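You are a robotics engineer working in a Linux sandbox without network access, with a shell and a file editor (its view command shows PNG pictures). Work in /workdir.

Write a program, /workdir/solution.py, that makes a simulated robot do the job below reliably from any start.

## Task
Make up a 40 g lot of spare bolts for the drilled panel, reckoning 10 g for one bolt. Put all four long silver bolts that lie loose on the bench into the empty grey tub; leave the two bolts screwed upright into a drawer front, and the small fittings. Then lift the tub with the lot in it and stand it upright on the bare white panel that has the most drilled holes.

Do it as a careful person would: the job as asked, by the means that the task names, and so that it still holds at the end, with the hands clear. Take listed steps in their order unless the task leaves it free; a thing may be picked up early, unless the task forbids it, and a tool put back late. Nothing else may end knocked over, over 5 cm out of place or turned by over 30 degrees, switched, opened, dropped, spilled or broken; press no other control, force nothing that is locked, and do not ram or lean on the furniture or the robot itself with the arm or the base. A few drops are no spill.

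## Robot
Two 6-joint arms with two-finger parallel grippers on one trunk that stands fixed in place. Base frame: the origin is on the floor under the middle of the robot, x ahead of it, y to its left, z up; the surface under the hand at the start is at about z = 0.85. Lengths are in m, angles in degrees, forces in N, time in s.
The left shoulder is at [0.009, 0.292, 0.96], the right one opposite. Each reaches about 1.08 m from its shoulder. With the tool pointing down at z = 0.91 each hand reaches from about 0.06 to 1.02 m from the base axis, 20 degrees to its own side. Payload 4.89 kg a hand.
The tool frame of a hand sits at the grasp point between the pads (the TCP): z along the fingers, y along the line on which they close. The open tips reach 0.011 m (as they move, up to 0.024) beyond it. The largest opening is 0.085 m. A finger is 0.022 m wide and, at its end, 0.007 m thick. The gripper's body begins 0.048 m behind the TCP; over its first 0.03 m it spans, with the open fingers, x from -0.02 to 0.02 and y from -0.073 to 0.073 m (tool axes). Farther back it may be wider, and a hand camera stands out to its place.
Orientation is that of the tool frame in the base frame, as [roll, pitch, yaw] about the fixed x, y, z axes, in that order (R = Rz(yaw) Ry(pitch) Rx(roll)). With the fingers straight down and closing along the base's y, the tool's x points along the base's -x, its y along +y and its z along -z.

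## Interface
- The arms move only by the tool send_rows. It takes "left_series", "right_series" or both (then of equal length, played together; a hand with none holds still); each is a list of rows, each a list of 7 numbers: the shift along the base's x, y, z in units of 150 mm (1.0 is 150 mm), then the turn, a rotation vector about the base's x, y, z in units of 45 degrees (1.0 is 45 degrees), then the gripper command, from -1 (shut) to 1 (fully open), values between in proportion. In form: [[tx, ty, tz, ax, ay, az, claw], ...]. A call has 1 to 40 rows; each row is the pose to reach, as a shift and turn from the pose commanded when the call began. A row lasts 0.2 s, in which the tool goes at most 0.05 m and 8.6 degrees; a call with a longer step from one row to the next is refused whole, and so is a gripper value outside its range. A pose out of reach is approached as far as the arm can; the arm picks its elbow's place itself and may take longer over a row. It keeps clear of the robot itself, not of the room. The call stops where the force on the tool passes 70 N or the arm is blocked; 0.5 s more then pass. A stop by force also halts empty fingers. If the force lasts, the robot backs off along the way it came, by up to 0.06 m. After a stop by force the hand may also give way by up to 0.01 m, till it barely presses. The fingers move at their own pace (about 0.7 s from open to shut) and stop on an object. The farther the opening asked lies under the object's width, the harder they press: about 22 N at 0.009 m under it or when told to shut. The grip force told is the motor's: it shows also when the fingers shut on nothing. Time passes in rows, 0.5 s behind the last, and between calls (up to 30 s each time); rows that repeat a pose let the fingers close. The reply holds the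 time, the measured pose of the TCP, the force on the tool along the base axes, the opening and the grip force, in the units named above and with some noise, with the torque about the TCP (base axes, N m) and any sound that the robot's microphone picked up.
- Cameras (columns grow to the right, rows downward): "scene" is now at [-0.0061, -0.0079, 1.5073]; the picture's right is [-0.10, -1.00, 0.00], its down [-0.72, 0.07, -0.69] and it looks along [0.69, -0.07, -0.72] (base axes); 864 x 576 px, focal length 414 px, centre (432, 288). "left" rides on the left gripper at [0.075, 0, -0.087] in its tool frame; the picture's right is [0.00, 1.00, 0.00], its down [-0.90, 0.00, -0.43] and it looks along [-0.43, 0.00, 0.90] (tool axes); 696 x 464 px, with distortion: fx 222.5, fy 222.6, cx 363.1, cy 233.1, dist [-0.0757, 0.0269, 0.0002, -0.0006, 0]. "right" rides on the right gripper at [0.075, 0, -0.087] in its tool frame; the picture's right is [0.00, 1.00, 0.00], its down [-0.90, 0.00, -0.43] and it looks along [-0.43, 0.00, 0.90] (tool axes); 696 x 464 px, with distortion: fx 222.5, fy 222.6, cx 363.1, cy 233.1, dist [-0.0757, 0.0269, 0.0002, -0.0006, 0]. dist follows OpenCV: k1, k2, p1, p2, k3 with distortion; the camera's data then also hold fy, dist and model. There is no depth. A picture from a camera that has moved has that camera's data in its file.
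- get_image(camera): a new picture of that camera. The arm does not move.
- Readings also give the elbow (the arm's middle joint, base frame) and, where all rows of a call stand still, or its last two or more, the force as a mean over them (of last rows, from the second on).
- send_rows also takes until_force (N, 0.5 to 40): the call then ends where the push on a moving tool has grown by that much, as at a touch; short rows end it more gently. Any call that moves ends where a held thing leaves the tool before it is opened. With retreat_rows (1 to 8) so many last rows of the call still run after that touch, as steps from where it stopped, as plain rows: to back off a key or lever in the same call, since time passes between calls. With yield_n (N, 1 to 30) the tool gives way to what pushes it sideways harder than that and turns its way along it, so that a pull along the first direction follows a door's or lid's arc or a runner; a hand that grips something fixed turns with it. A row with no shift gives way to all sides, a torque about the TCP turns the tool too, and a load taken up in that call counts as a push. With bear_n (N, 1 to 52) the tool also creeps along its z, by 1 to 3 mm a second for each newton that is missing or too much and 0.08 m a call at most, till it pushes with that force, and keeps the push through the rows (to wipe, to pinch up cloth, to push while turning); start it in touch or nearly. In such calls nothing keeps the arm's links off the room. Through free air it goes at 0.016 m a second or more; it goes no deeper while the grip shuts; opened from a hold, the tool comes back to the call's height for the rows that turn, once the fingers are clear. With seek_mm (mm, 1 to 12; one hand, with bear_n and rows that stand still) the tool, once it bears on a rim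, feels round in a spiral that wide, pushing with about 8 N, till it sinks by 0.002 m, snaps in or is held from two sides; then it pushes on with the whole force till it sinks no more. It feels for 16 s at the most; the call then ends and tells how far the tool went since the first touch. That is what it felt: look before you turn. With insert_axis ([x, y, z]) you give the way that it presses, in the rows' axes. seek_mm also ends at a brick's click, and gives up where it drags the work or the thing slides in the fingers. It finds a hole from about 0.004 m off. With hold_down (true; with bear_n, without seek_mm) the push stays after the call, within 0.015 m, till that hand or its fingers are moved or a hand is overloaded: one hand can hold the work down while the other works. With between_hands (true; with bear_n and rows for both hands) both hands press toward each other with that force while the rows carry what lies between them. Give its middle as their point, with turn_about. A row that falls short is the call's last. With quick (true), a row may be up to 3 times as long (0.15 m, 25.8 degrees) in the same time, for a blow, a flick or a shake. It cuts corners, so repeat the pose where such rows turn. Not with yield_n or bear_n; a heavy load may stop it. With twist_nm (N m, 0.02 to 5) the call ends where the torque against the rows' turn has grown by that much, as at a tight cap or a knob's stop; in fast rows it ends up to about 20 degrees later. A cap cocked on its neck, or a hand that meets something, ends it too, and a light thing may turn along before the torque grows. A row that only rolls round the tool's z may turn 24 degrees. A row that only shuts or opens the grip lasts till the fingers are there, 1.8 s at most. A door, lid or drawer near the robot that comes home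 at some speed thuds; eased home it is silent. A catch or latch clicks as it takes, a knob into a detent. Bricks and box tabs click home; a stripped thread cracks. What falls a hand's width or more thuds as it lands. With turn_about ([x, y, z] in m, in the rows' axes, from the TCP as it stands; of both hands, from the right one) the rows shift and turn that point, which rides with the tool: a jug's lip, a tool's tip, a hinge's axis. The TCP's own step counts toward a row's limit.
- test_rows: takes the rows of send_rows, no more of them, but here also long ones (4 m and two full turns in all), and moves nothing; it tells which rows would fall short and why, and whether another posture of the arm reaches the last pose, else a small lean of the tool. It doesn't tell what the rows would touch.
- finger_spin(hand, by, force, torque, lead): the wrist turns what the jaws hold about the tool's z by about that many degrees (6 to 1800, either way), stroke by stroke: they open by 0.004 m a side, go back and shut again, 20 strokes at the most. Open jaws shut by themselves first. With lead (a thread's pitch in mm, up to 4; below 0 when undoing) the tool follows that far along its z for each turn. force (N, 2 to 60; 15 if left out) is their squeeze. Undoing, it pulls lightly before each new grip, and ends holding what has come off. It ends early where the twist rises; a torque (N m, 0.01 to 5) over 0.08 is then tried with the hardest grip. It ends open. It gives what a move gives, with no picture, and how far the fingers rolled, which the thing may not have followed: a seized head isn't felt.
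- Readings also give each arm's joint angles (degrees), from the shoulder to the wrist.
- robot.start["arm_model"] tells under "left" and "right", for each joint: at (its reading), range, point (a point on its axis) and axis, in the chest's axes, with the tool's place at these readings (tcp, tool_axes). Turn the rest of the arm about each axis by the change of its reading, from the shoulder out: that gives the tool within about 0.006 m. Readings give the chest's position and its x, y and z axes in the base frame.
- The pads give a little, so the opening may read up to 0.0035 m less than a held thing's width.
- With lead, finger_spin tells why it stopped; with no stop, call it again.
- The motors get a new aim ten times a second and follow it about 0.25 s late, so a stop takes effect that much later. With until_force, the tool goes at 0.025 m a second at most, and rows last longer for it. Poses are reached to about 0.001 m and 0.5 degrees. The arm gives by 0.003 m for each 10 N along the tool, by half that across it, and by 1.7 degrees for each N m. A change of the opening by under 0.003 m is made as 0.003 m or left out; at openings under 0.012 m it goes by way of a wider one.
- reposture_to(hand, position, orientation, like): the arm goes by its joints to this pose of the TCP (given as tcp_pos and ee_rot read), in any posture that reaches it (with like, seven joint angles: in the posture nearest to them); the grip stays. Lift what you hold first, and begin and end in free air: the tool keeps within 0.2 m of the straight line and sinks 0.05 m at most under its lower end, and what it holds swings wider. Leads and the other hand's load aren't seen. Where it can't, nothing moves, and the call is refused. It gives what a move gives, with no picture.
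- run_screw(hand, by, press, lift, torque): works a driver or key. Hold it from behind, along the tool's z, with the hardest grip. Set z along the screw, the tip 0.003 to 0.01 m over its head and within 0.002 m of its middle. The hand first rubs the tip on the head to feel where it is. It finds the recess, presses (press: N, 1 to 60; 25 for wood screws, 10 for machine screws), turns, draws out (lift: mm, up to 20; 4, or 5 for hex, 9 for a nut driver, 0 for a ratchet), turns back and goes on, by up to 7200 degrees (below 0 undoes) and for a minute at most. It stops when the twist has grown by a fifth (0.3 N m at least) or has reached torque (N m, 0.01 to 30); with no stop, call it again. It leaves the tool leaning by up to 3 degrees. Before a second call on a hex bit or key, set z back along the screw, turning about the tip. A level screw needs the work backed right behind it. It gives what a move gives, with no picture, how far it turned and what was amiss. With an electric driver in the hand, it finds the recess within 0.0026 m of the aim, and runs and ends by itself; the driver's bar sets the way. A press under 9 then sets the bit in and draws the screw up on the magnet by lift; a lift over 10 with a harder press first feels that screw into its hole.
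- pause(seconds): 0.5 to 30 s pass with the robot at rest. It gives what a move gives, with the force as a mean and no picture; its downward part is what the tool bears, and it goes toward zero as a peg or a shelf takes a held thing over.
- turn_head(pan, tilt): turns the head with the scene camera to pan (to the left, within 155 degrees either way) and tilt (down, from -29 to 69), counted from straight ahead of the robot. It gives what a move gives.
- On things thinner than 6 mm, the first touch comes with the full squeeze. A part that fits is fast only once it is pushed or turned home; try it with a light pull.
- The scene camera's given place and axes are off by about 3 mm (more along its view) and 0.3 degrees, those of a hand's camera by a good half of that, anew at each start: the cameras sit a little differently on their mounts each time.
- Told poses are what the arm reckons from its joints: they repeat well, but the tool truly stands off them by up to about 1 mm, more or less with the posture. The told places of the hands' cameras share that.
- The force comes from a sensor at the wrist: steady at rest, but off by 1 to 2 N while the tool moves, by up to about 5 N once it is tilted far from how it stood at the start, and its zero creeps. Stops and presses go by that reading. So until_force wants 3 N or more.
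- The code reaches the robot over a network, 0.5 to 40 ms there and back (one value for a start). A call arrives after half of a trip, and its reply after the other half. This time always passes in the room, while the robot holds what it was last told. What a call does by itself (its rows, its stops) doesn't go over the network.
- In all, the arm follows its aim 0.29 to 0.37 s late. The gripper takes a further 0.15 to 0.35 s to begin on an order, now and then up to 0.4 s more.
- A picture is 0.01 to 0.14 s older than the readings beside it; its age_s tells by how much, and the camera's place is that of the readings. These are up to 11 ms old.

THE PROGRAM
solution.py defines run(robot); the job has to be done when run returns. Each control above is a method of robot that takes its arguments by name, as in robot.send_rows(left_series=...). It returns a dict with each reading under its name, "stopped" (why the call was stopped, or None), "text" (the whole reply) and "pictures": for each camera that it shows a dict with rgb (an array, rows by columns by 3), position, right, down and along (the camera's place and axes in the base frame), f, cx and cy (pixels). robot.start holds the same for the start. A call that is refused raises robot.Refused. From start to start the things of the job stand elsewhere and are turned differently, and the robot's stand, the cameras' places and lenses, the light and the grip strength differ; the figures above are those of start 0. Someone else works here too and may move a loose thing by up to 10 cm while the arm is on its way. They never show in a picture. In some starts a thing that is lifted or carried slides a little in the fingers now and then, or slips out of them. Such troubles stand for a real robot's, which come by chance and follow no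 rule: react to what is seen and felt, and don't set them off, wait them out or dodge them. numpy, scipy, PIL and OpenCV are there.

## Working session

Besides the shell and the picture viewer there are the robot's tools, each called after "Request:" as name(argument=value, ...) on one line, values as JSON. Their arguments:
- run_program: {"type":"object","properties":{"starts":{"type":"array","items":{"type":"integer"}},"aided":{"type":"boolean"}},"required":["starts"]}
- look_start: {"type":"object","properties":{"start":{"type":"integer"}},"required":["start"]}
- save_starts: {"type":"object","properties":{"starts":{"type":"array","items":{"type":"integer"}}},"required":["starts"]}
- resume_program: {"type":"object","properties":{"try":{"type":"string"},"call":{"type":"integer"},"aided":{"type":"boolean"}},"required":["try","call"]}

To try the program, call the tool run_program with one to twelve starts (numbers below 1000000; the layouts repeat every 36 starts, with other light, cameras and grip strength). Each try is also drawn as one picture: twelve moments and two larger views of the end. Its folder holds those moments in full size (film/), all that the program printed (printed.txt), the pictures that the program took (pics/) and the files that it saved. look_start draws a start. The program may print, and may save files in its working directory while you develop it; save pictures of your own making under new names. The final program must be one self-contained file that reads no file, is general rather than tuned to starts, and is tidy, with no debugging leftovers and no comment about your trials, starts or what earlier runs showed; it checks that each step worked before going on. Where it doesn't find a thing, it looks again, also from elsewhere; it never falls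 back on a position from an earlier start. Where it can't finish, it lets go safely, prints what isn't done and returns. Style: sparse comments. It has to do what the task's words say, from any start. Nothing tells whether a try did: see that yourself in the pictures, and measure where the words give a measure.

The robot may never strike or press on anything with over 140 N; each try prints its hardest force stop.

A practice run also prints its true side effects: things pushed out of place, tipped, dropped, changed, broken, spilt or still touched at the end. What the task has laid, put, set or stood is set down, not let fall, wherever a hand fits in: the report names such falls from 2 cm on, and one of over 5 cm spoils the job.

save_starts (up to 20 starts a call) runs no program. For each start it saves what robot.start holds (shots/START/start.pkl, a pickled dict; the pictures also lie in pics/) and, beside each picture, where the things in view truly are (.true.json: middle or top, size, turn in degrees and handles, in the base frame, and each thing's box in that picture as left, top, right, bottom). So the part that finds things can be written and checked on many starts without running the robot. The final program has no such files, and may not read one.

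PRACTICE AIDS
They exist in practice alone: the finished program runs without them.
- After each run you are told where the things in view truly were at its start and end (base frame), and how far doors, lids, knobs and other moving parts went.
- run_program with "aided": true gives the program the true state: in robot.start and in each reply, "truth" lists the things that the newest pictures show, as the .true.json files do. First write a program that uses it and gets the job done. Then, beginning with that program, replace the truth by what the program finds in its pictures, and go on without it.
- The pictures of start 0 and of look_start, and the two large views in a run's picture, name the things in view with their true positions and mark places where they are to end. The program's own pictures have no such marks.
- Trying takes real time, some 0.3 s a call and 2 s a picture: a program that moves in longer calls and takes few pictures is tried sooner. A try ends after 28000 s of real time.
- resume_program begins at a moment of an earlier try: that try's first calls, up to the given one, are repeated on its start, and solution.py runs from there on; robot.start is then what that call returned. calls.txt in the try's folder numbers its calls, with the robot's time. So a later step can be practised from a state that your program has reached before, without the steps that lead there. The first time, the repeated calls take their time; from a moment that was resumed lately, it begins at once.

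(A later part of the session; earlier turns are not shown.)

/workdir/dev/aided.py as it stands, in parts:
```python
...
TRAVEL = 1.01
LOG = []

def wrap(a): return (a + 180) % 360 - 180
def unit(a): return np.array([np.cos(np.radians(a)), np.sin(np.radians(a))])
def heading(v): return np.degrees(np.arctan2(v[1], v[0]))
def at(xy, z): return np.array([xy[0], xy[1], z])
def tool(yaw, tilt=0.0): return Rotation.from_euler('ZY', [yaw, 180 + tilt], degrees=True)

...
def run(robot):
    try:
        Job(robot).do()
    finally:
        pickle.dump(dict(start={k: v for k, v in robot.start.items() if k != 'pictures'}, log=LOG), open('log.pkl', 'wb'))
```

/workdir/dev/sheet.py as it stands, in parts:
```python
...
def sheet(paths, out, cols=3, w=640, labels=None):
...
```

```bash
cd /workdir; head -c 1200 runs/005_start0/printed.txt | cut -c1-200; ls runs/005_start0; python3 - <<'E'
s=open('dev/aided.py').read()
s=s.replace("LOG = []\n","LOG = []\nimport builtins\nTXT = []\ndef print(*a):\n    t = ' '.join(str(x) for x in a); TXT.append(t)\n    if any(k in t for k in ('LOST','GONE','NO ','placed','PANEL MOVED')) or ('TUB MOVED' in t): builtins.print(t[:150])\n")
s=s.replace("        pickle.dump(","        open('log.txt','w').write('\\n'.join(TXT))\n        pickle.dump(")
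open('dev/aided.py','w').write(s); open('solution.py','w').write(s)
E
```

```text
   NEW BOLT [ 0.6   -0.138  0.853] 180.0
   NEW BOLT [ 0.692 -0.221  0.853] -140.0
   NEW BOLT [0.588 0.148 0.853] -80.0
   NEW BOLT [0.7   0.222 0.853] 180.0
{'stopped': None, 'text': 'every row is in reach', 'every row is in reach': ''}
   1.6 left -> [0.459  0.1186 1.1867] y-0 t0 err [0.  0.  0.1] F[-0.3, 0.1, -0.3] w0.0851 g0.0 J[21.5, -1.0, 0.0, 84.6, 83.5, 90.0, 21.4]  []
   3.7 left -> [0.42 0.42 1.2 ] y0 t0 err [-0.9  0.7 -0.2] F[-0.2, -0.2, 0.4] w0.0851 g0.0 J[-22.2, -20.6, 0.0, 98.2, 77.5, 89.8, -22.2]  []
   4.5 right -> [ 0.5456 -0.2971  1.1854] y-0 t0 err [-0.1  0.   0. ] F[-0.1, 0.2, 0.3] w0.0851 g0.2 J[-1.3, -0.9, 0.0, 84.7, 83.8, 90.0, -1.2]  []
   6.2 right -> [ 0.42 -0.42  1.2 ] y-0 t0 err [-0.7  0.  -0.6] F[0.3, 0.1, 0.2] w0.0851 g0.1 J[-22.1, -20.7, 0.0, 98.3, 77.7, 89.8, -22.0]  []
   8.5 right -> [ 0.6516 -0.3059  1.0963] y-20 t0 err [ 0.5  0.5 -0.1] F[0.1, 0.0, 0.0] w0.0851 g0.2 J[-1.8, 13.4, 0.0, 81.8, 95.0, 90.2, 18.2]  []
  10.2 right -> [ 0.6514 -0.1404  1.0932] y14 t0 err [ 0.4 -0.4  0.8] F[0.1, 0.2, 0.4] w0.0851 g0.1 J[13.5, 20.7, 0.0, 72.4, 92.9, 90.3, -0.3]  []
  11.1 right -> [ 0.6518 -0.1408  1.094 ] y14 t0 err [-0.2 -0.3 -0.2] F[0.6, -0.5, -0.2] w0
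calls.txt
film
film.png
log.pkl
pics
printed.txt
solution.py
```

Request:
run_program(starts=[1,2,3,7,8,10,13,16], aided=true)

```text
start 1: the program ran to its end; ended at 141 s after 112 calls; force stops 0; side effects: none; picture: runs/006_start1/film.png
truly, at the start (base frame, m): spare cam bolt middle [0.557, 0.362, 0.853], turned -135.0 degrees; glue tub middle [0.631, 0.446, 0.893], turned 30.0 degrees; spare cam bolt middle [0.347, 0.556, 0.853], turned -35.0 degrees; spare cam bolt middle [0.373, 0.687, 0.853], turned -135.0 degrees; drilled panel middle [0.85, 0.249, 0.857], turned -104.0 degrees; drawer knob middle [0.638, 0.659, 0.871], turned -44.0 degrees; side panel runner roller middle [0.462, 0.765, 0.868], turned to 0.0 degrees (shut 0.0, open 360.0); inspection sticker middle [0.678, 0.557, 0.862], turned -38.0 degrees; plain drawer front middle [0.638, 0.659, 0.856], turned -44.0 degrees; right bench drawer middle [0.485, 0.584, 0.729], slid to 0.0 (shut 0.0, open 0.38)
truly, at the end (base frame, m): glue tub middle [0.851, 0.249, 0.908], turned 11.0 degrees; spare cam bolt middle [0.864, 0.25, 0.872], turned -125.0 degrees; spare cam bolt middle [0.849, 0.243, 0.878], turned -64.0 degrees; spare cam bolt middle [0.849, 0.261, 0.878], turned -115.0 degrees; drilled panel middle [0.85, 0.249, 0.857], turned -104.0 degrees; inspection sticker middle [0.678, 0.557, 0.862], turned -38.0 degrees
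truly, parts that move: side panel runner roller turns from 0 (shut) to 360 (open) degrees: 0 at the start, 0 to 0 on the way, 0 at the end; right bench drawer slides from 0 (shut) to 380 (open) mm: 0 at the start, 0 to 0 on the way, 0 at the end; screwdriver bit turns from 0 (shut) to 360 (open) degrees: 0 at the start, 0 to 0 on the way, 0 at the end; clutch collar turns from 0 (shut) to 315 (open) degrees: 315 at the start, 315 to 315 on the way, 315 at the end
placed 4
   TUB MOVED [0.632 0.445] [0.851 0.248 0.936] 1

start 2: the program ran to its end; ended at 166 s after 121 calls; force stops 0; side effects: none; picture: runs/006_start2/film.png
truly, at the start (base frame, m): spare cam bolt middle [0.6, -0.188, 0.853], turned 180.0 degrees; glue tub middle [0.554, 0.175, 0.893], turned -104.0 degrees; spare cam bolt middle [0.692, -0.271, 0.853], turned -140.0 degrees; spare cam bolt middle [0.588, 0.098, 0.853], turned -80.0 degrees; spare cam bolt middle [0.7, 0.172, 0.853], turned 180.0 degrees; drilled panel middle [0.695, -0.397, 0.857], turned -168.0 degrees
truly, at the end (base frame, m): spare cam bolt middle [0.701, -0.394, 0.872], turned 130.0 degrees; glue tub middle [0.696, -0.397, 0.908], turned -154.0 degrees; spare cam bolt middle [0.677, -0.402, 0.872], turned -177.0 degrees; spare cam bolt middle [0.705, -0.405, 0.876], turned -163.0 degrees; spare cam bolt middle [0.705, -0.419, 0.876], turned 125.0 degrees; drilled panel middle [0.695, -0.397, 0.857], turned -168.0 degrees
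truly, parts that move: right bench drawer slides from 0 (shut) to 380 (open) mm: 0 at the start, 0 to 0 on the way, 0 at the end; side panel runner roller turns from 0 (shut) to 360 (open) degrees: 0 at the start, 0 to 0 on the way, 0 at the end; left bench drawer slides from 0 (shut) to 380 (open) mm: 0 at the start, 0 to 0 on the way, 0 at the end; screwdriver bit turns from 0 (shut) to 360 (open) degrees: 0 at the start, 0 to 0 on the way, 0 at the end; clutch collar turns from 0 (shut) to 315 (open) degrees: 315 at the start, 315 to 315 on the way, 315 at the end
placed 4
   TUB MOVED [0.554 0.175] [ 0.696 -0.398  0.935] 0

start 3: the program ran to its end; ended at 173 s after 123 calls; force stops 0; side effects: none; picture: runs/006_start3/film.png
truly, at the start (base frame, m): spare cam bolt middle [0.6, -0.138, 0.853], turned 180.0 degrees; glue tub middle [0.707, 0.113, 0.893], turned -134.0 degrees; spare cam bolt middle [0.692, -0.221, 0.853], turned -140.0 degrees; spare cam bolt middle [0.588, 0.148, 0.853], turned -80.0 degrees; spare cam bolt middle [0.7, 0.222, 0.853], turned 180.0 degrees; drilled panel middle [0.739, -0.424, 0.857], turned -90.0 degrees
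truly, at the end (base frame, m): spare cam bolt middle [0.73, -0.406, 0.872], turned 111.0 degrees; glue tub middle [0.74, -0.425, 0.908], turned -171.0 degrees; spare cam bolt middle [0.742, -0.436, 0.872], turned 175.0 degrees; spare cam bolt middle [0.731, -0.421, 0.876], turned -64.0 degrees; spare cam bolt middle [0.738, -0.437, 0.878], turned 150.0 degrees; drilled panel middle [0.739, -0.424, 0.857], turned -90.0 degrees
truly, parts that move: side panel runner roller turns from 0 (shut) to 360 (open) degrees: 0 at the start, 0 to 0 on the way, 0 at the end; right bench drawer slides from 0 (shut) to 380 (open) mm: 0 at the start, 0 to 0 on the way, 0 at the end; screwdriver bit turns from 0 (shut) to 360 (open) degrees: 0 at the start, 0 to 0 on the way, 0 at the end; clutch collar turns from 0 (shut) to 315 (open) degrees: 315 at the start, 315 to 315 on the way, 315 at the end; screwdriver trigger slides from 0 (shut) to 7 (open) mm: -0 at the start, -0 to -0 on the way, -0 at the end; direction switch slides from 0 (shut) to 12 (open) mm: 0 at the start, 0 to 0 on the way, 0 at the end
placed 4
   TUB MOVED [0.709 0.112] [ 0.739 -0.425  0.927] 3

start 7: the program ran to its end; ended at 174 s after 123 calls; force stops 0; side effects: none; picture: runs/006_start7/film.png
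truly, at the start (base frame, m): spare cam bolt middle [0.6, -0.138, 0.853], turned 180.0 degrees; glue tub middle [0.709, 0.124, 0.893], turned -74.0 degrees; spare cam bolt middle [0.692, -0.221, 0.853], turned -140.0 degrees; spare cam bolt middle [0.588, 0.148, 0.853], turned -80.0 degrees; spare cam bolt middle [0.7, 0.222, 0.853], turned 180.0 degrees; drilled panel middle [0.639, -0.438, 0.857], turned 107.0 degrees; side panel runner roller middle [0.818, 0.214, 0.868], turned to 0.0 degrees (shut 0.0, open 360.0); drawer runner middle [0.821, 0.35, 0.867], turned -91.0 degrees
truly, at the end (base frame, m): spare cam bolt middle [0.637, -0.426, 0.872], turned -33.0 degrees; glue tub middle [0.64, -0.438, 0.908], turned -117.0 degrees; spare cam bolt middle [0.65, -0.449, 0.872], turned -12.0 degrees; spare cam bolt middle [0.624, -0.422, 0.872], turned -45.0 degrees; spare cam bolt middle [0.633, -0.444, 0.872], turned 147.0 degrees; drilled panel middle [0.639, -0.438, 0.857], turned 107.0 degrees
truly, parts that move: side panel runner roller turns from 0 (shut) to 360 (open) degrees: 0 at the start, 0 to 0 on the way, 0 at the end; right bench drawer slides from 0 (shut) to 380 (open) mm: 0 at the start, 0 to 0 on the way, 0 at the end; screwdriver bit turns from 0 (shut) to 360 (open) degrees: 0 at the start, 0 to 0 on the way, 0 at the end; clutch collar turns from 0 (shut) to 315 (open) degrees: 315 at the start, 315 to 315 on the way, 315 at the end; screwdriver trigger slides from 0 (shut) to 7 (open) mm: -0 at the start, -0 to -0 on the way, -0 at the end; direction switch slides from 0 (shut) to 12 (open) mm: 0 at the start, 0 to 0 on the way, 0 at the end
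placed 4
   TUB MOVED [0.709 0.123] [ 0.64  -0.438  0.936] 2

start 8: the program ran to its end; ended at 146 s after 112 calls; force stops 0; side effects: none; picture: runs/006_start8/film.png
truly, at the start (base frame, m): spare cam bolt middle [0.522, 0.397, 0.853], turned -135.0 degrees; glue tub middle [0.498, 0.519, 0.893], turned 47.0 degrees; spare cam bolt middle [0.646, 0.404, 0.853], turned -95.0 degrees; spare cam bolt middle [0.311, 0.591, 0.853], turned -35.0 degrees; spare cam bolt middle [0.338, 0.723, 0.853], turned -135.0 degrees; drilled panel middle [0.82, 0.291, 0.857], turned -99.0 degrees
truly, at the end (base frame, m): spare cam bolt middle [0.828, 0.283, 0.872], turned -146.0 degrees; glue tub middle [0.822, 0.291, 0.908], turned 22.0 degrees; spare cam bolt middle [0.83, 0.268, 0.876], turned 67.0 degrees; spare cam bolt middle [0.828, 0.307, 0.872], turned -89.0 degrees; spare cam bolt middle [0.822, 0.291, 0.878], turned 157.0 degrees; drilled panel middle [0.82, 0.291, 0.857], turned -99.0 degrees; inspection sticker middle [0.642, 0.592, 0.862], turned -38.0 degrees
truly, parts that move: right bench drawer slides from 0 (shut) to 380 (open) mm: 0 at the start, 0 to 0 on the way, 0 at the end; side panel runner roller turns from 0 (shut) to 360 (open) degrees: 0 at the start, 0 to 0 on the way, 0 at the end; screwdriver bit turns from 0 (shut) to 360 (open) degrees: 0 at the start, 0 to 0 on the way, 0 at the end; clutch collar turns from 0 (shut) to 315 (open) degrees: 315 at the start, 315 to 315 on the way, 315 at the end
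placed 4
   TUB MOVED [0.499 0.518] [0.821 0.29  0.935] 1

start 10: the program ran to its end; ended at 164 s after 121 calls; force stops 0; side effects: none; picture: runs/006_start10/film.png
truly, at the start (base frame, m): spare cam bolt middle [0.6, -0.138, 0.853], turned 180.0 degrees; glue tub middle [0.624, -0.001, 0.893], turned 74.0 degrees; spare cam bolt middle [0.692, -0.221, 0.853], turned -140.0 degrees; spare cam bolt middle [0.588, 0.148, 0.853], turned -80.0 degrees; spare cam bolt middle [0.7, 0.222, 0.853], turned 180.0 degrees; drilled panel middle [0.697, -0.44, 0.857], turned 126.0 degrees; side panel runner roller middle [0.818, 0.214, 0.868], turned to 0.0 degrees (shut 0.0, open 360.0); drawer knob middle [0.867, 0.015, 0.871], turned -89.0 degrees
truly, at the end (base frame, m): spare cam bolt middle [0.713, -0.45, 0.872], turned -20.0 degrees; glue tub middle [0.696, -0.44, 0.908], turned 35.0 degrees; spare cam bolt middle [0.695, -0.443, 0.872], turned -179.0 degrees; spare cam bolt middle [0.706, -0.444, 0.878], turned -120.0 degrees; spare cam bolt middle [0.692, -0.452, 0.879], turned 146.0 degrees; drilled panel middle [0.697, -0.44, 0.857], turned 126.0 degrees
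truly, parts that move: side panel runner roller turns from 0 (shut) to 360 (open) degrees: 0 at the start, 0 to 0 on the way, 0 at the end; right bench drawer slides from 0 (shut) to 380 (open) mm: 0 at the start, 0 to 0 on the way, 0 at the end; screwdriver bit turns from 0 (shut) to 360 (open) degrees: 0 at the start, 0 to 0 on the way, 0 at the end; clutch collar turns from 0 (shut) to 315 (open) degrees: 315 at the start, 315 to 315 on the way, 315 at the end
placed 4
   TUB MOVED [ 0.625 -0.003] [ 0.697 -0.44   0.936] 1

start 13: the program ran to its end; ended at 89 s after 73 calls; force stops 0; side effects: none; picture: runs/006_start13/film.png
truly, at the start (base frame, m): spare cam bolt middle [0.592, 0.327, 0.853], turned -135.0 degrees; glue tub middle [0.453, 0.496, 0.893], turned 53.0 degrees; spare cam bolt middle [0.716, 0.334, 0.853], turned -95.0 degrees; spare cam bolt middle [0.382, 0.521, 0.853], turned -35.0 degrees; spare cam bolt middle [0.409, 0.652, 0.853], turned -135.0 degrees; drilled panel middle [0.916, 0.323, 0.857], turned 128.0 degrees; side panel runner roller middle [0.497, 0.73, 0.868], turned to 0.0 degrees (shut 0.0, open 360.0); drawer knob middle [0.673, 0.624, 0.871], turned -44.0 degrees; inspection sticker middle [0.713, 0.522, 0.862], turned -38.0 degrees
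truly, at the end (base frame, m): spare cam bolt middle [0.879, 0.231, 0.872], turned -170.0 degrees; glue tub middle [0.876, 0.239, 0.908], turned 20.0 degrees; spare cam bolt middle [0.876, 0.239, 0.878], turned 54.0 degrees; spare cam bolt middle [0.382, 0.521, 0.853], turned -35.0 degrees; spare cam bolt middle [0.409, 0.652, 0.853], turned -135.0 degrees; drilled panel middle [0.877, 0.238, 0.857], turned 129.0 degrees
truly, parts that move: side panel runner roller turns from 0 (shut) to 360 (open) degrees: 0 at the start, 0 to 0 on the way, 0 at the end; right bench drawer slides from 0 (shut) to 380 (open) mm: 0 at the start, 0 to 0 on the way, 0 at the end; screwdriver bit turns from 0 (shut) to 360 (open) degrees: 0 at the start, 0 to 0 on the way, 0 at the end; clutch collar turns from 0 (shut) to 315 (open) degrees: 315 at the start, 315 to 315 on the way, 315 at the end; direction switch slides from 0 (shut) to 12 (open) mm: 0 at the start, 0 to 0 on the way, 0 at the end; screwdriver trigger slides from 0 (shut) to 7 (open) mm: -0 at the start, -0 to -0 on the way, -0 at the end
   PANEL MOVED (array([0.916, 0.323]), 128.0) [0.877 0.238 0.857] 129.0
NO GRASP (array([0.382, 0.521]), 55.0)
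NO GRASP (array([0.382, 0.521]), 55.0)
NO GRASP (array([0.382, 0.521]), 55.0)
NO GRASP (array([0.382, 0.521]), 55.0)
NO GRASP (array([0.382, 0.521]), 55.0)
NO GRASP (array([0.382, 0.521]), 55.0)
NO GRASP (array([0.382, 0.521]), 55.0)
placed 2
   TUB MOVED [0.453 0.495] [0.876 0.239 0.935] 0

start 16: the program ran to its end; ended at 181 s after 123 calls; force stops 0; side effects: none; picture: runs/006_start16/film.png
truly, at the start (base frame, m): spare cam bolt middle [0.6, -0.188, 0.853], turned 180.0 degrees; glue tub middle [0.719, 0.014, 0.893], turned -86.0 degrees; spare cam bolt middle [0.692, -0.271, 0.853], turned -140.0 degrees; spare cam bolt middle [0.588, 0.098, 0.853], turned -80.0 degrees; spare cam bolt middle [0.7, 0.172, 0.853], turned 180.0 degrees; drilled panel middle [0.854, -0.415, 0.857], turned 112.0 degrees; inspection sticker middle [0.823, -0.136, 0.862], turned -83.0 degrees
truly, at the end (base frame, m): spare cam bolt middle [0.839, -0.401, 0.872], turned 139.0 degrees; glue tub middle [0.855, -0.414, 0.908], turned -115.0 degrees; spare cam bolt middle [0.854, -0.417, 0.872], turned -178.0 degrees; spare cam bolt middle [0.852, -0.408, 0.878], turned -99.0 degrees; spare cam bolt middle [0.878, -0.412, 0.872], turned 8.0 degrees; drilled panel middle [0.854, -0.415, 0.857], turned 112.0 degrees
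truly, parts that move: right bench drawer slides from 0 (shut) to 380 (open) mm: 0 at the start, 0 to 0 on the way, 0 at the end; side panel runner roller turns from 0 (shut) to 360 (open) degrees: 0 at the start, 0 to 0 on the way, 0 at the end; screwdriver bit turns from 0 (shut) to 360 (open) degrees: 0 at the start, 0 to 0 on the way, 0 at the end; clutch collar turns from 0 (shut) to 315 (open) degrees: 315 at the start, 315 to 315 on the way, 315 at the end; screwdriver trigger slides from 0 (shut) to 7 (open) mm: -0 at the start, -0 to -0 on the way, -0 at the end; direction switch slides from 0 (shut) to 12 (open) mm: 0 at the start, 0 to 0 on the way, 0 at the end
placed 4
   TUB MOVED [0.72  0.013] [ 0.854 -0.416  0.935] 0
```

```bash
cd /workdir; cat > dev/data.py <<'E'
import glob, json, pickle, os, re, numpy as np, cv2
def pic(path):
    d=json.load(open(path[:-4]+'.json'))
    d={k:(np.array(v) if isinstance(v,list) else v) for k,v in d.items()}
    d['rgb']=cv2.imread(path)[:,:,::-1].copy()
    return d
def run_items(run):
    L=pickle.load(open(run+'/log.pkl','rb'))
    ps=[p for p in sorted(glob.glob(run+'/pics/*.png')) if not os.path.basename(p).startswith('000')]
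    assert len(ps)==len(L['log']),(run,len(ps),len(L['log']))
    out=[]
    for p,e in zip(ps,L['log']):
        assert e['cam'] in p
        out.append(dict(path=p,tag=e['tag'],cam=e['cam'],state=e['reply'],truth=e['reply'].get('truth',[]),run=run))
    return out
def all_items(pat='runs/00[5-9]_start*'):
    return [i for r in sorted(glob.glob(pat)) if os.path.exists(r+'/log.pkl') for i in run_items(r)]
def start_items():
    out=[]
    for d in sorted(glob.glob('shots/*'),key=lambda s:int(s.split('/')[1])):
        s=pickle.load(open(d+'/start.pkl','rb')); s.pop('pictures')
        tr={}
        for c in ('scene','left','right'):
            for t in json.load(open(f'{d}/pics/000_{c}.true.json'))['things']: tr[(t['name'],tuple(t.get('centre',[0])))]=t
        for c in ('scene','left','right'):
            out.append(dict(path=f'{d}/pics/000_{c}.png',tag='start',cam=c,state=s,truth=list(tr.values()),run=d))
    return out
E
python3 - <<'E'
import sys; sys.path.insert(0,'dev')
from data import *; from sheet import *
it=all_items(); print(len(it))
print(it[3]['state'].keys())
s=[i for i in it if i['tag']=='parked'][:9]
sheet([i['path'] for i in s],'dev/s1.png',labels=[i['run'][5:] for i in s])
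s=[i for i in it if i['tag']=='survey'][::3][:9]
sheet([i['path'] for i in s],'dev/s2.png',labels=[i['run'][5:] for i in s])
E
```

```text
310
dict_keys(['stopped', 'text', 'taken', 'truth'])
```

View /workdir/dev/s1.png

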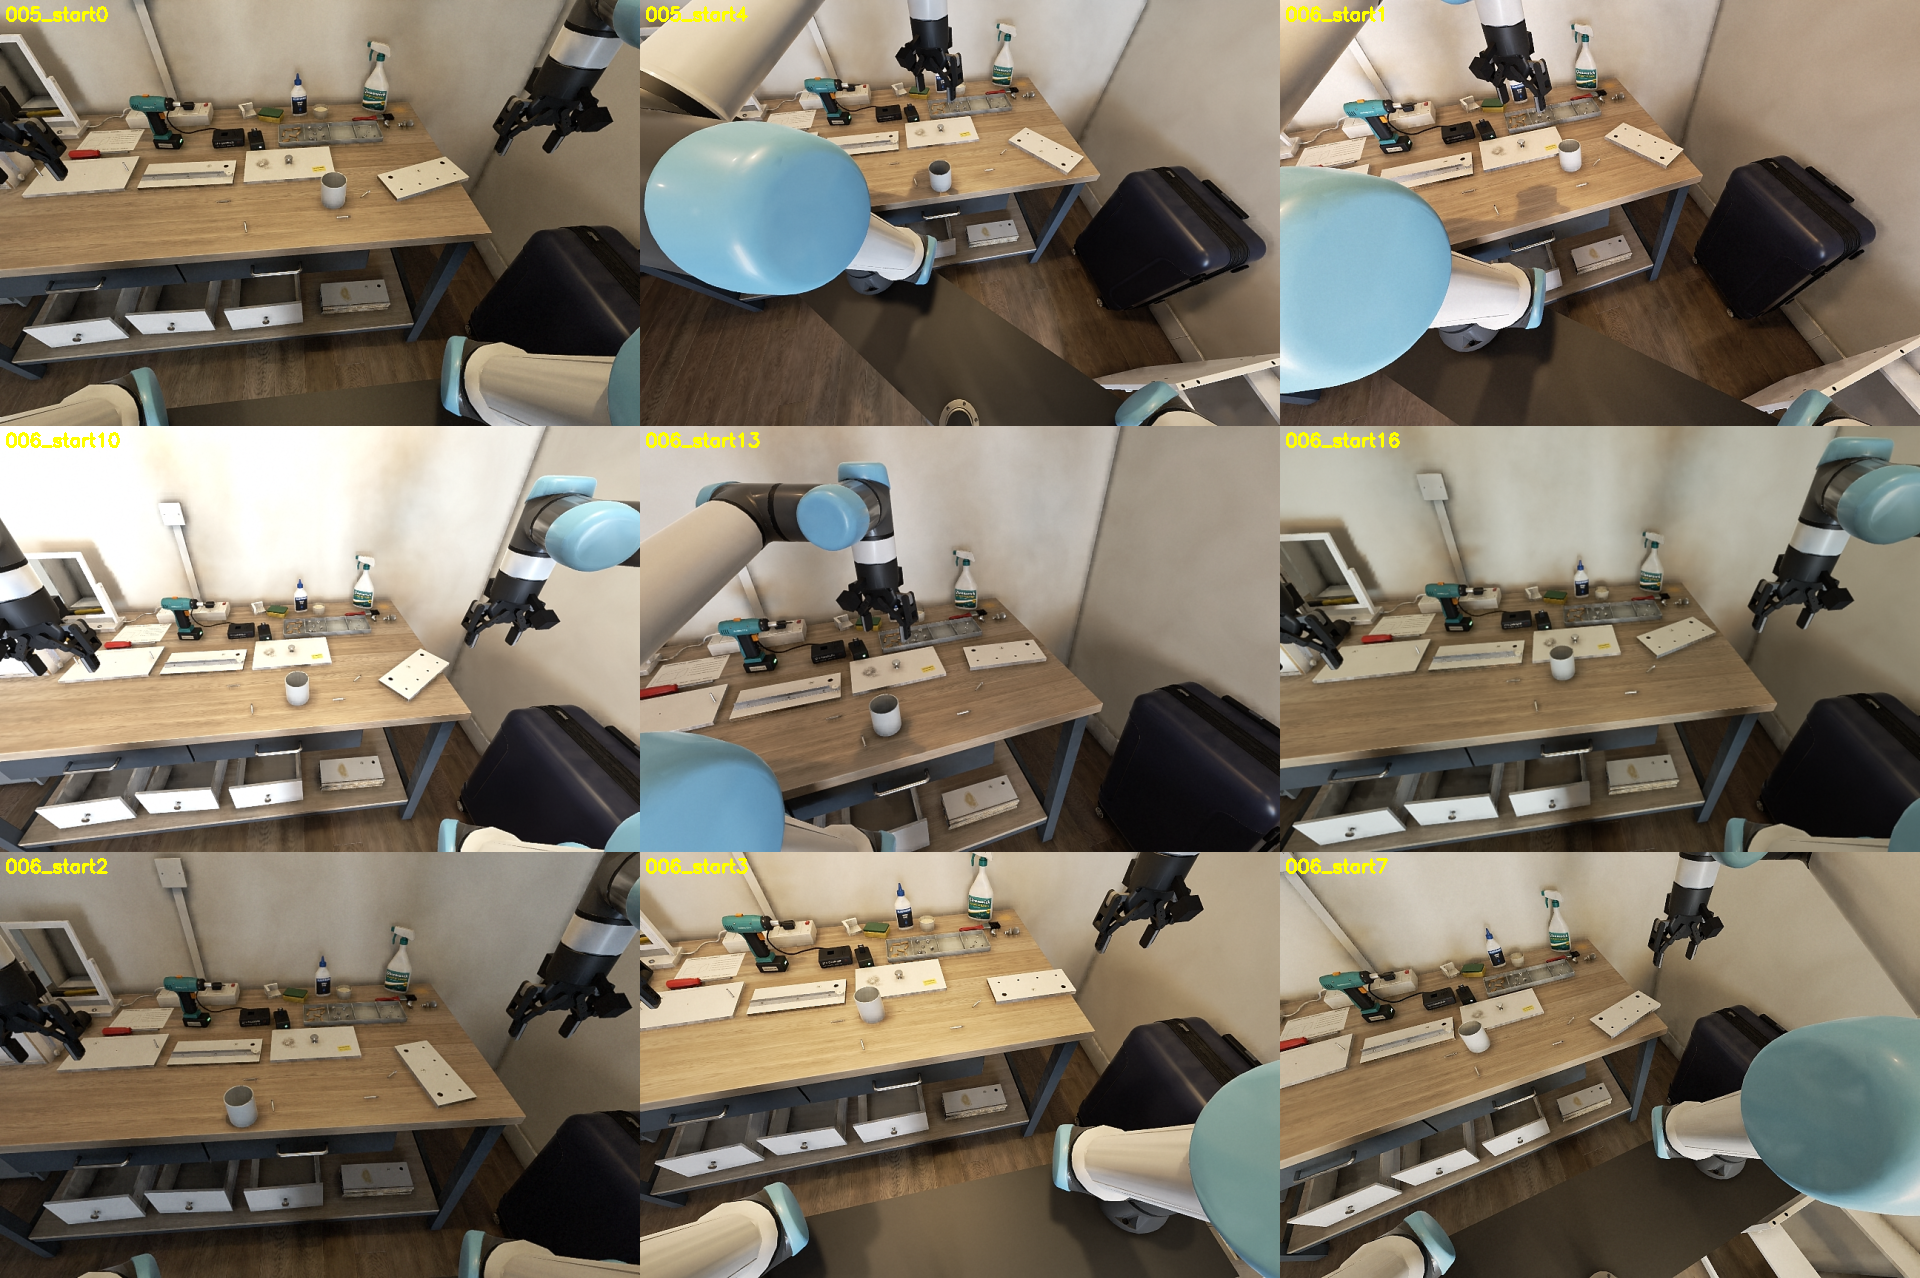

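View /workdir/dev/s2.png

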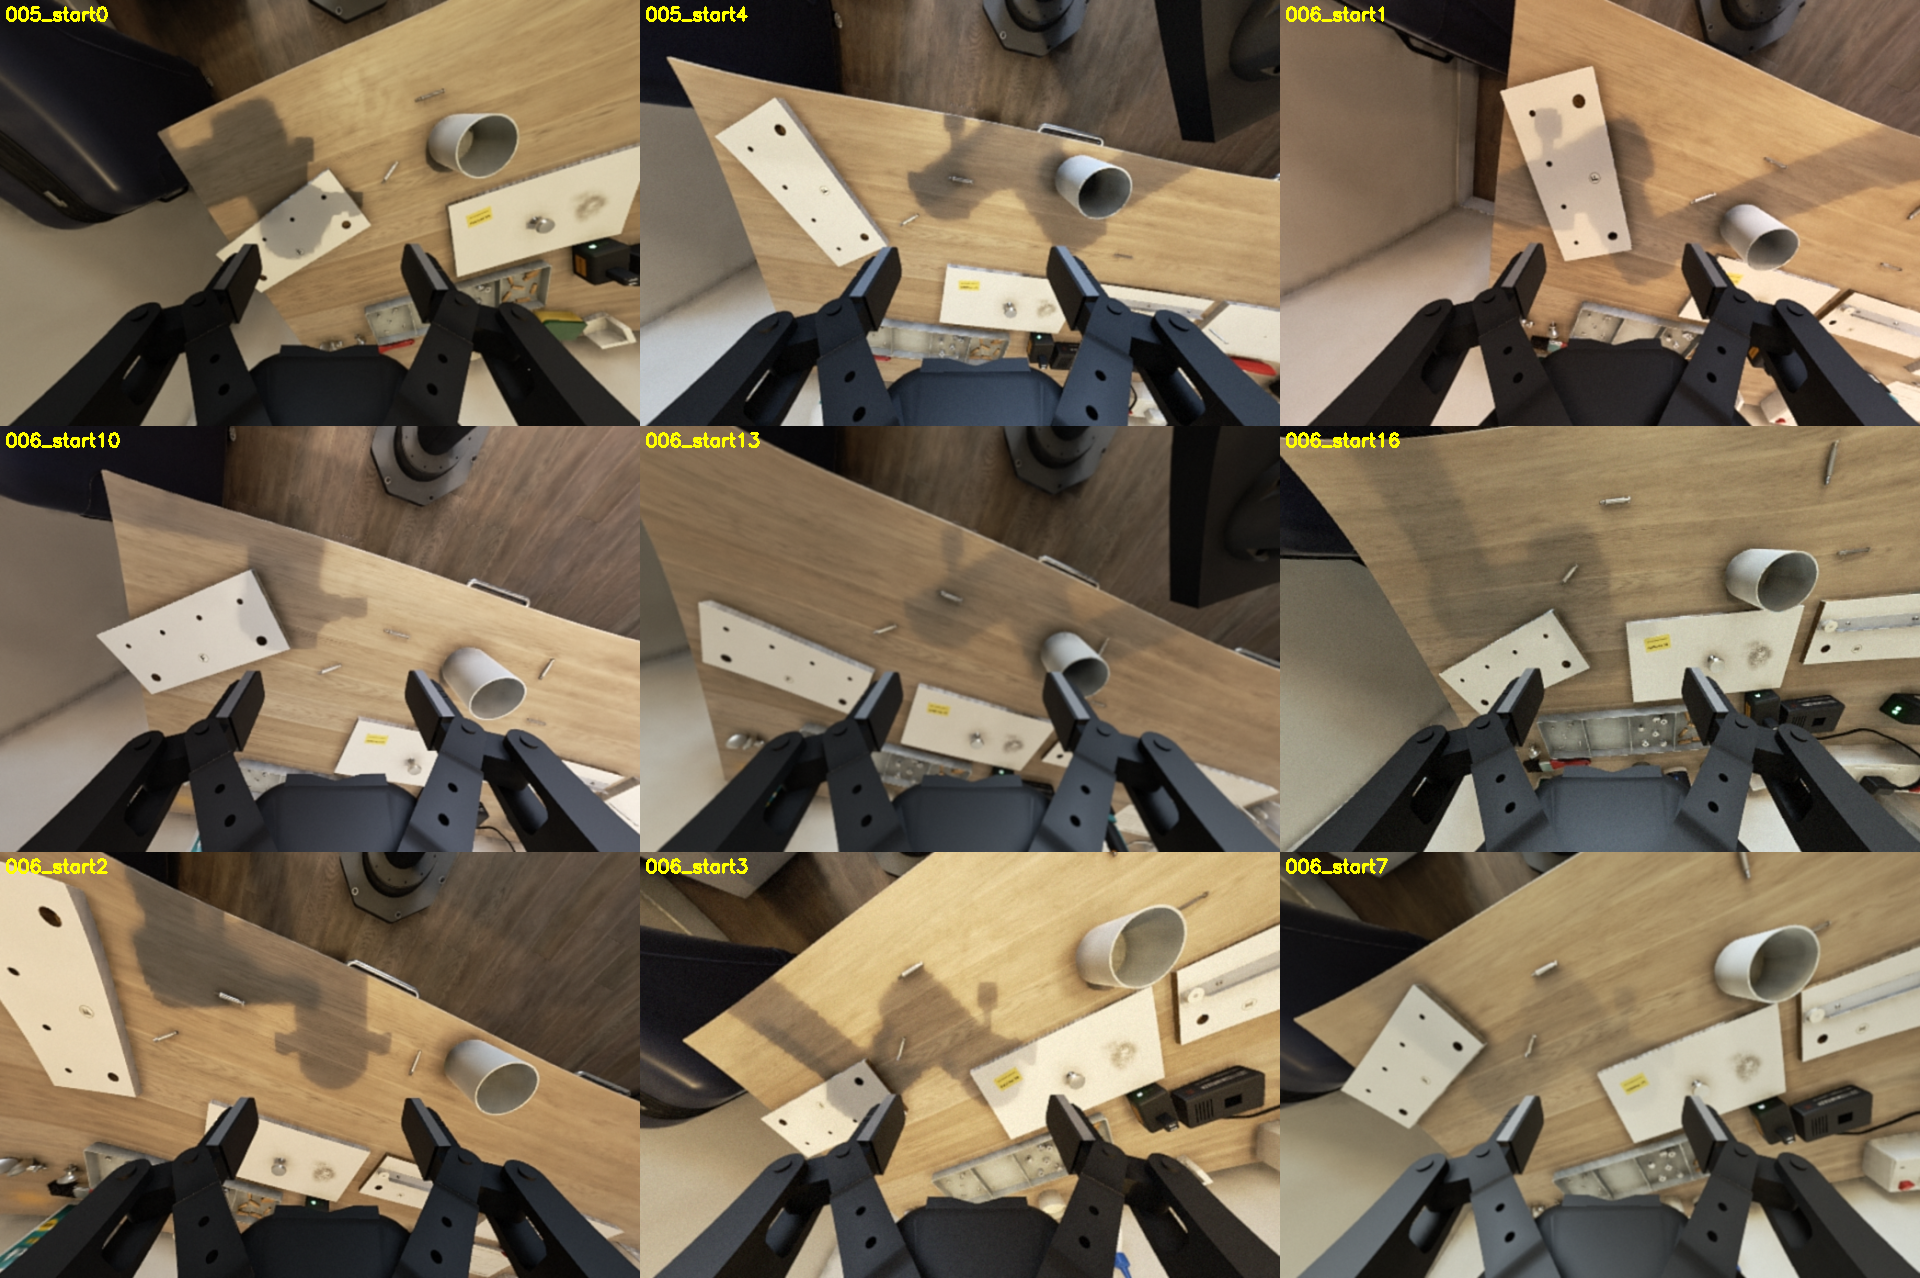

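```bash
cd /workdir; cat > dev/view.py <<'E'
import cv2
import numpy as np
from scipy import ndimage, optimize
from scipy.spatial.transform import Rotation

BENCH = 0.85
BOLT_LENGTH, BOLT_DIA = 0.043, 0.006
TUB_R, TUB_H = 0.038, 0.085
PANEL_SIZE, PANEL_H = np.array([0.28, 0.125]), 0.015
TIP = 0.024                      # shut fingertips beyond the TCP
MOUNT = np.array([0.075, 0, -0.087])
MOUNT_AXES = np.array([[0, 1, 0], [-0.9026, 0, -0.4305], [-0.4305, 0, 0.9026]])


def wrap(angle):
    return (angle + 180) % 360 - 180


def unit(angle):
    a = np.radians(angle)
    return np.stack([np.cos(a), np.sin(a)], -1)


def heading(v):
    return np.degrees(np.arctan2(v[1], v[0]))


def at(xy, z):
    xy = np.asarray(xy, float)[..., :2]
    return np.concatenate([xy, np.full(xy.shape[:-1] + (1,), z)], -1)


def apart(a, b):
    return np.linalg.norm(np.asarray(a)[..., :2] - np.asarray(b)[..., :2], axis=-1)


def box(xs, ys, zs):
    return [[x, y, z] for x in xs for y in ys for z in zs]


def gripper_parts(opening):
    """Convex pieces of the gripper, as corner points in the tool frame."""
    y = opening / 2
    tip = TIP - 0.013 * (opening / 0.085) ** 2.3
    parts = [np.array(box([-0.03, 0.03], [-0.045, 0.045], [-0.062, -0.08]))]
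    for side in (1, -1):
        pad = box([-0.012, 0.012], [y - 0.001, y + 0.009], [tip + 0.001])
        root = box([-0.014, 0.014], [y - 0.001, y + 0.017], [tip - 0.04])
        joint = box([-0.02, 0.02], [y - 0.001, y + 0.034], [tip - 0.042, tip - 0.055])
        knuckle = box([-0.02, 0.02], [0.006, 0.075], [-0.07, -0.085])
        parts += [np.array(pad + root) * [1, side, 1], np.array(joint + knuckle) * [1, side, 1]]
    return parts


class View:
    """One picture with its camera. A hand camera's own gripper is masked out."""

    def __init__(self, picture, opening=None):
        self.rgb = np.asarray(picture["rgb"], np.float32)
        self.position = np.array(picture["position"], float)
        self.axes = np.array([picture[k] for k in ("right", "down", "along")], float)
        self.focal = np.array([picture["f"], picture.get("fy", picture["f"])])
        self.centre = np.array([picture["cx"], picture["cy"]])
        self.dist = np.array(picture.get("dist", np.zeros(5)), float)
        self.clear = np.ones(self.rgb.shape[:2], np.uint8)
        if opening is not None:
            for part in gripper_parts(opening):
                edges = np.linspace(part[:, None], part[None], 5).reshape(-1, 3)
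                pixels = self.lens((edges - MOUNT) @ MOUNT_AXES.T)
                cv2.fillConvexPoly(self.clear, cv2.convexHull(pixels[pixels[:, 0] > -1e3].astype(np.int32)), 0)
            self.clear = cv2.erode(self.clear, np.ones((9, 9), np.uint8))

    def lens(self, local):
        depth = np.maximum(local[..., 2], 1e-4)
        x, y = local[..., 0] / depth, local[..., 1] / depth
        k1, k2, p1, p2, k3 = self.dist
        r2 = x * x + y * y
        gain = 1 + r2 * (k1 + r2 * (k2 + r2 * k3))
        u = x * gain + 2 * p1 * x * y + p2 * (r2 + 2 * x * x)
        v = y * gain + p1 * (r2 + 2 * y * y) + 2 * p2 * x * y
        pixels = np.stack([u, v], -1) * self.focal + self.centre - 0.5
        pixels[(local[..., 2] < 1e-3) | (r2 > 9)] = -1e4
        return pixels.astype(np.float32)

    def project(self, points):
        return self.lens((points - self.position) @ self.axes.T)

    def sample(self, points):
        """Colours at a 2-d array of world points, and whether each is in view."""
        pixels = self.project(points)
        colours = cv2.remap(self.rgb, pixels, None, cv2.INTER_LINEAR, borderMode=cv2.BORDER_REPLICATE)
        return colours, cv2.remap(self.clear, pixels, None, cv2.INTER_NEAREST) > 0


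class Plan:
    """A view redrawn from straight above, true to scale at the height z."""

    def __init__(self, view, centre, half, z, step):
        ticks = np.arange(-round(half / step), round(half / step) + 1) * step
        self.xy = np.stack(np.meshgrid(ticks, ticks, indexing="ij"), -1) + centre[:2]
        self.rgb, self.seen = view.sample(at(self.xy, z))
        self.step = step
        logs = np.log(self.rgb + 8)
        self.light = logs.mean(-1)
        self.warmth = logs[..., 0] - logs[..., 2]
E
cat >> dev/data.py <<'E'
OPEN=dict(bolt_look=.05,bolt_hover=.02,tub_above=.006,tub_in=.006,tub_lifted=.075,panel_over=.075)
def opening(i): return None if i['cam']=='scene' else i.get('opening',OPEN.get(i['tag'],.085))
def things(i,name): return [t for t in i['truth'] if t['name']==name]
E
python3 - <<'E'
import sys; sys.path.insert(0,'dev')
from data import *; from sheet import *; from view import *
it=all_items()
ims=[]
for tag in ('bolt_look','bolt_hover','tub_above','tub_in','tub_count','tub_open','tub_around','panel_over','done'):
    i=[i for i in it if i['tag']==tag and i['cam']!='scene'][7]
    v=View(pic(i['path']),opening(i)); im=v.rgb[:,:,::-1].astype(np.uint8).copy()
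    cs,_=cv2.findContours(v.clear,cv2.RETR_LIST,cv2.CHAIN_APPROX_NONE); cv2.drawContours(im,cs,-1,(0,0,255),1)
    ims.append(im)
sheet(ims,'dev/s1.png')
ims=[];lab=[]
for tag,step in (('parked',3),('survey',6),('bolt_look',0),('bolt_hover',0)):
    ps=[]
    for i in it:
        if i['tag']!=tag: continue
        v=View(pic(i['path']),opening(i))
        bs=[t for t in things(i,'spare cam bolt') if t['centre'][2]<0.855]
        if step==0: bs=sorted(bs,key=lambda t:apart(t['centre'],v.position))[:1]
        for t in bs:
            p=Plan(v,np.array(t['centre']),0.04,0.853,0.0007); im=p.rgb[:,:,::-1].astype(np.uint8).copy(); im[~p.seen]//=2
            ps.append(im)
    ps=[ps[k] for k in np.linspace(0,len(ps)-1,32).astype(int)]
    ims+=ps
sheet(ims,'dev/s2.png',cols=16,w=120,labels=['']*len(ims))
E
```

```text
(no output)
```

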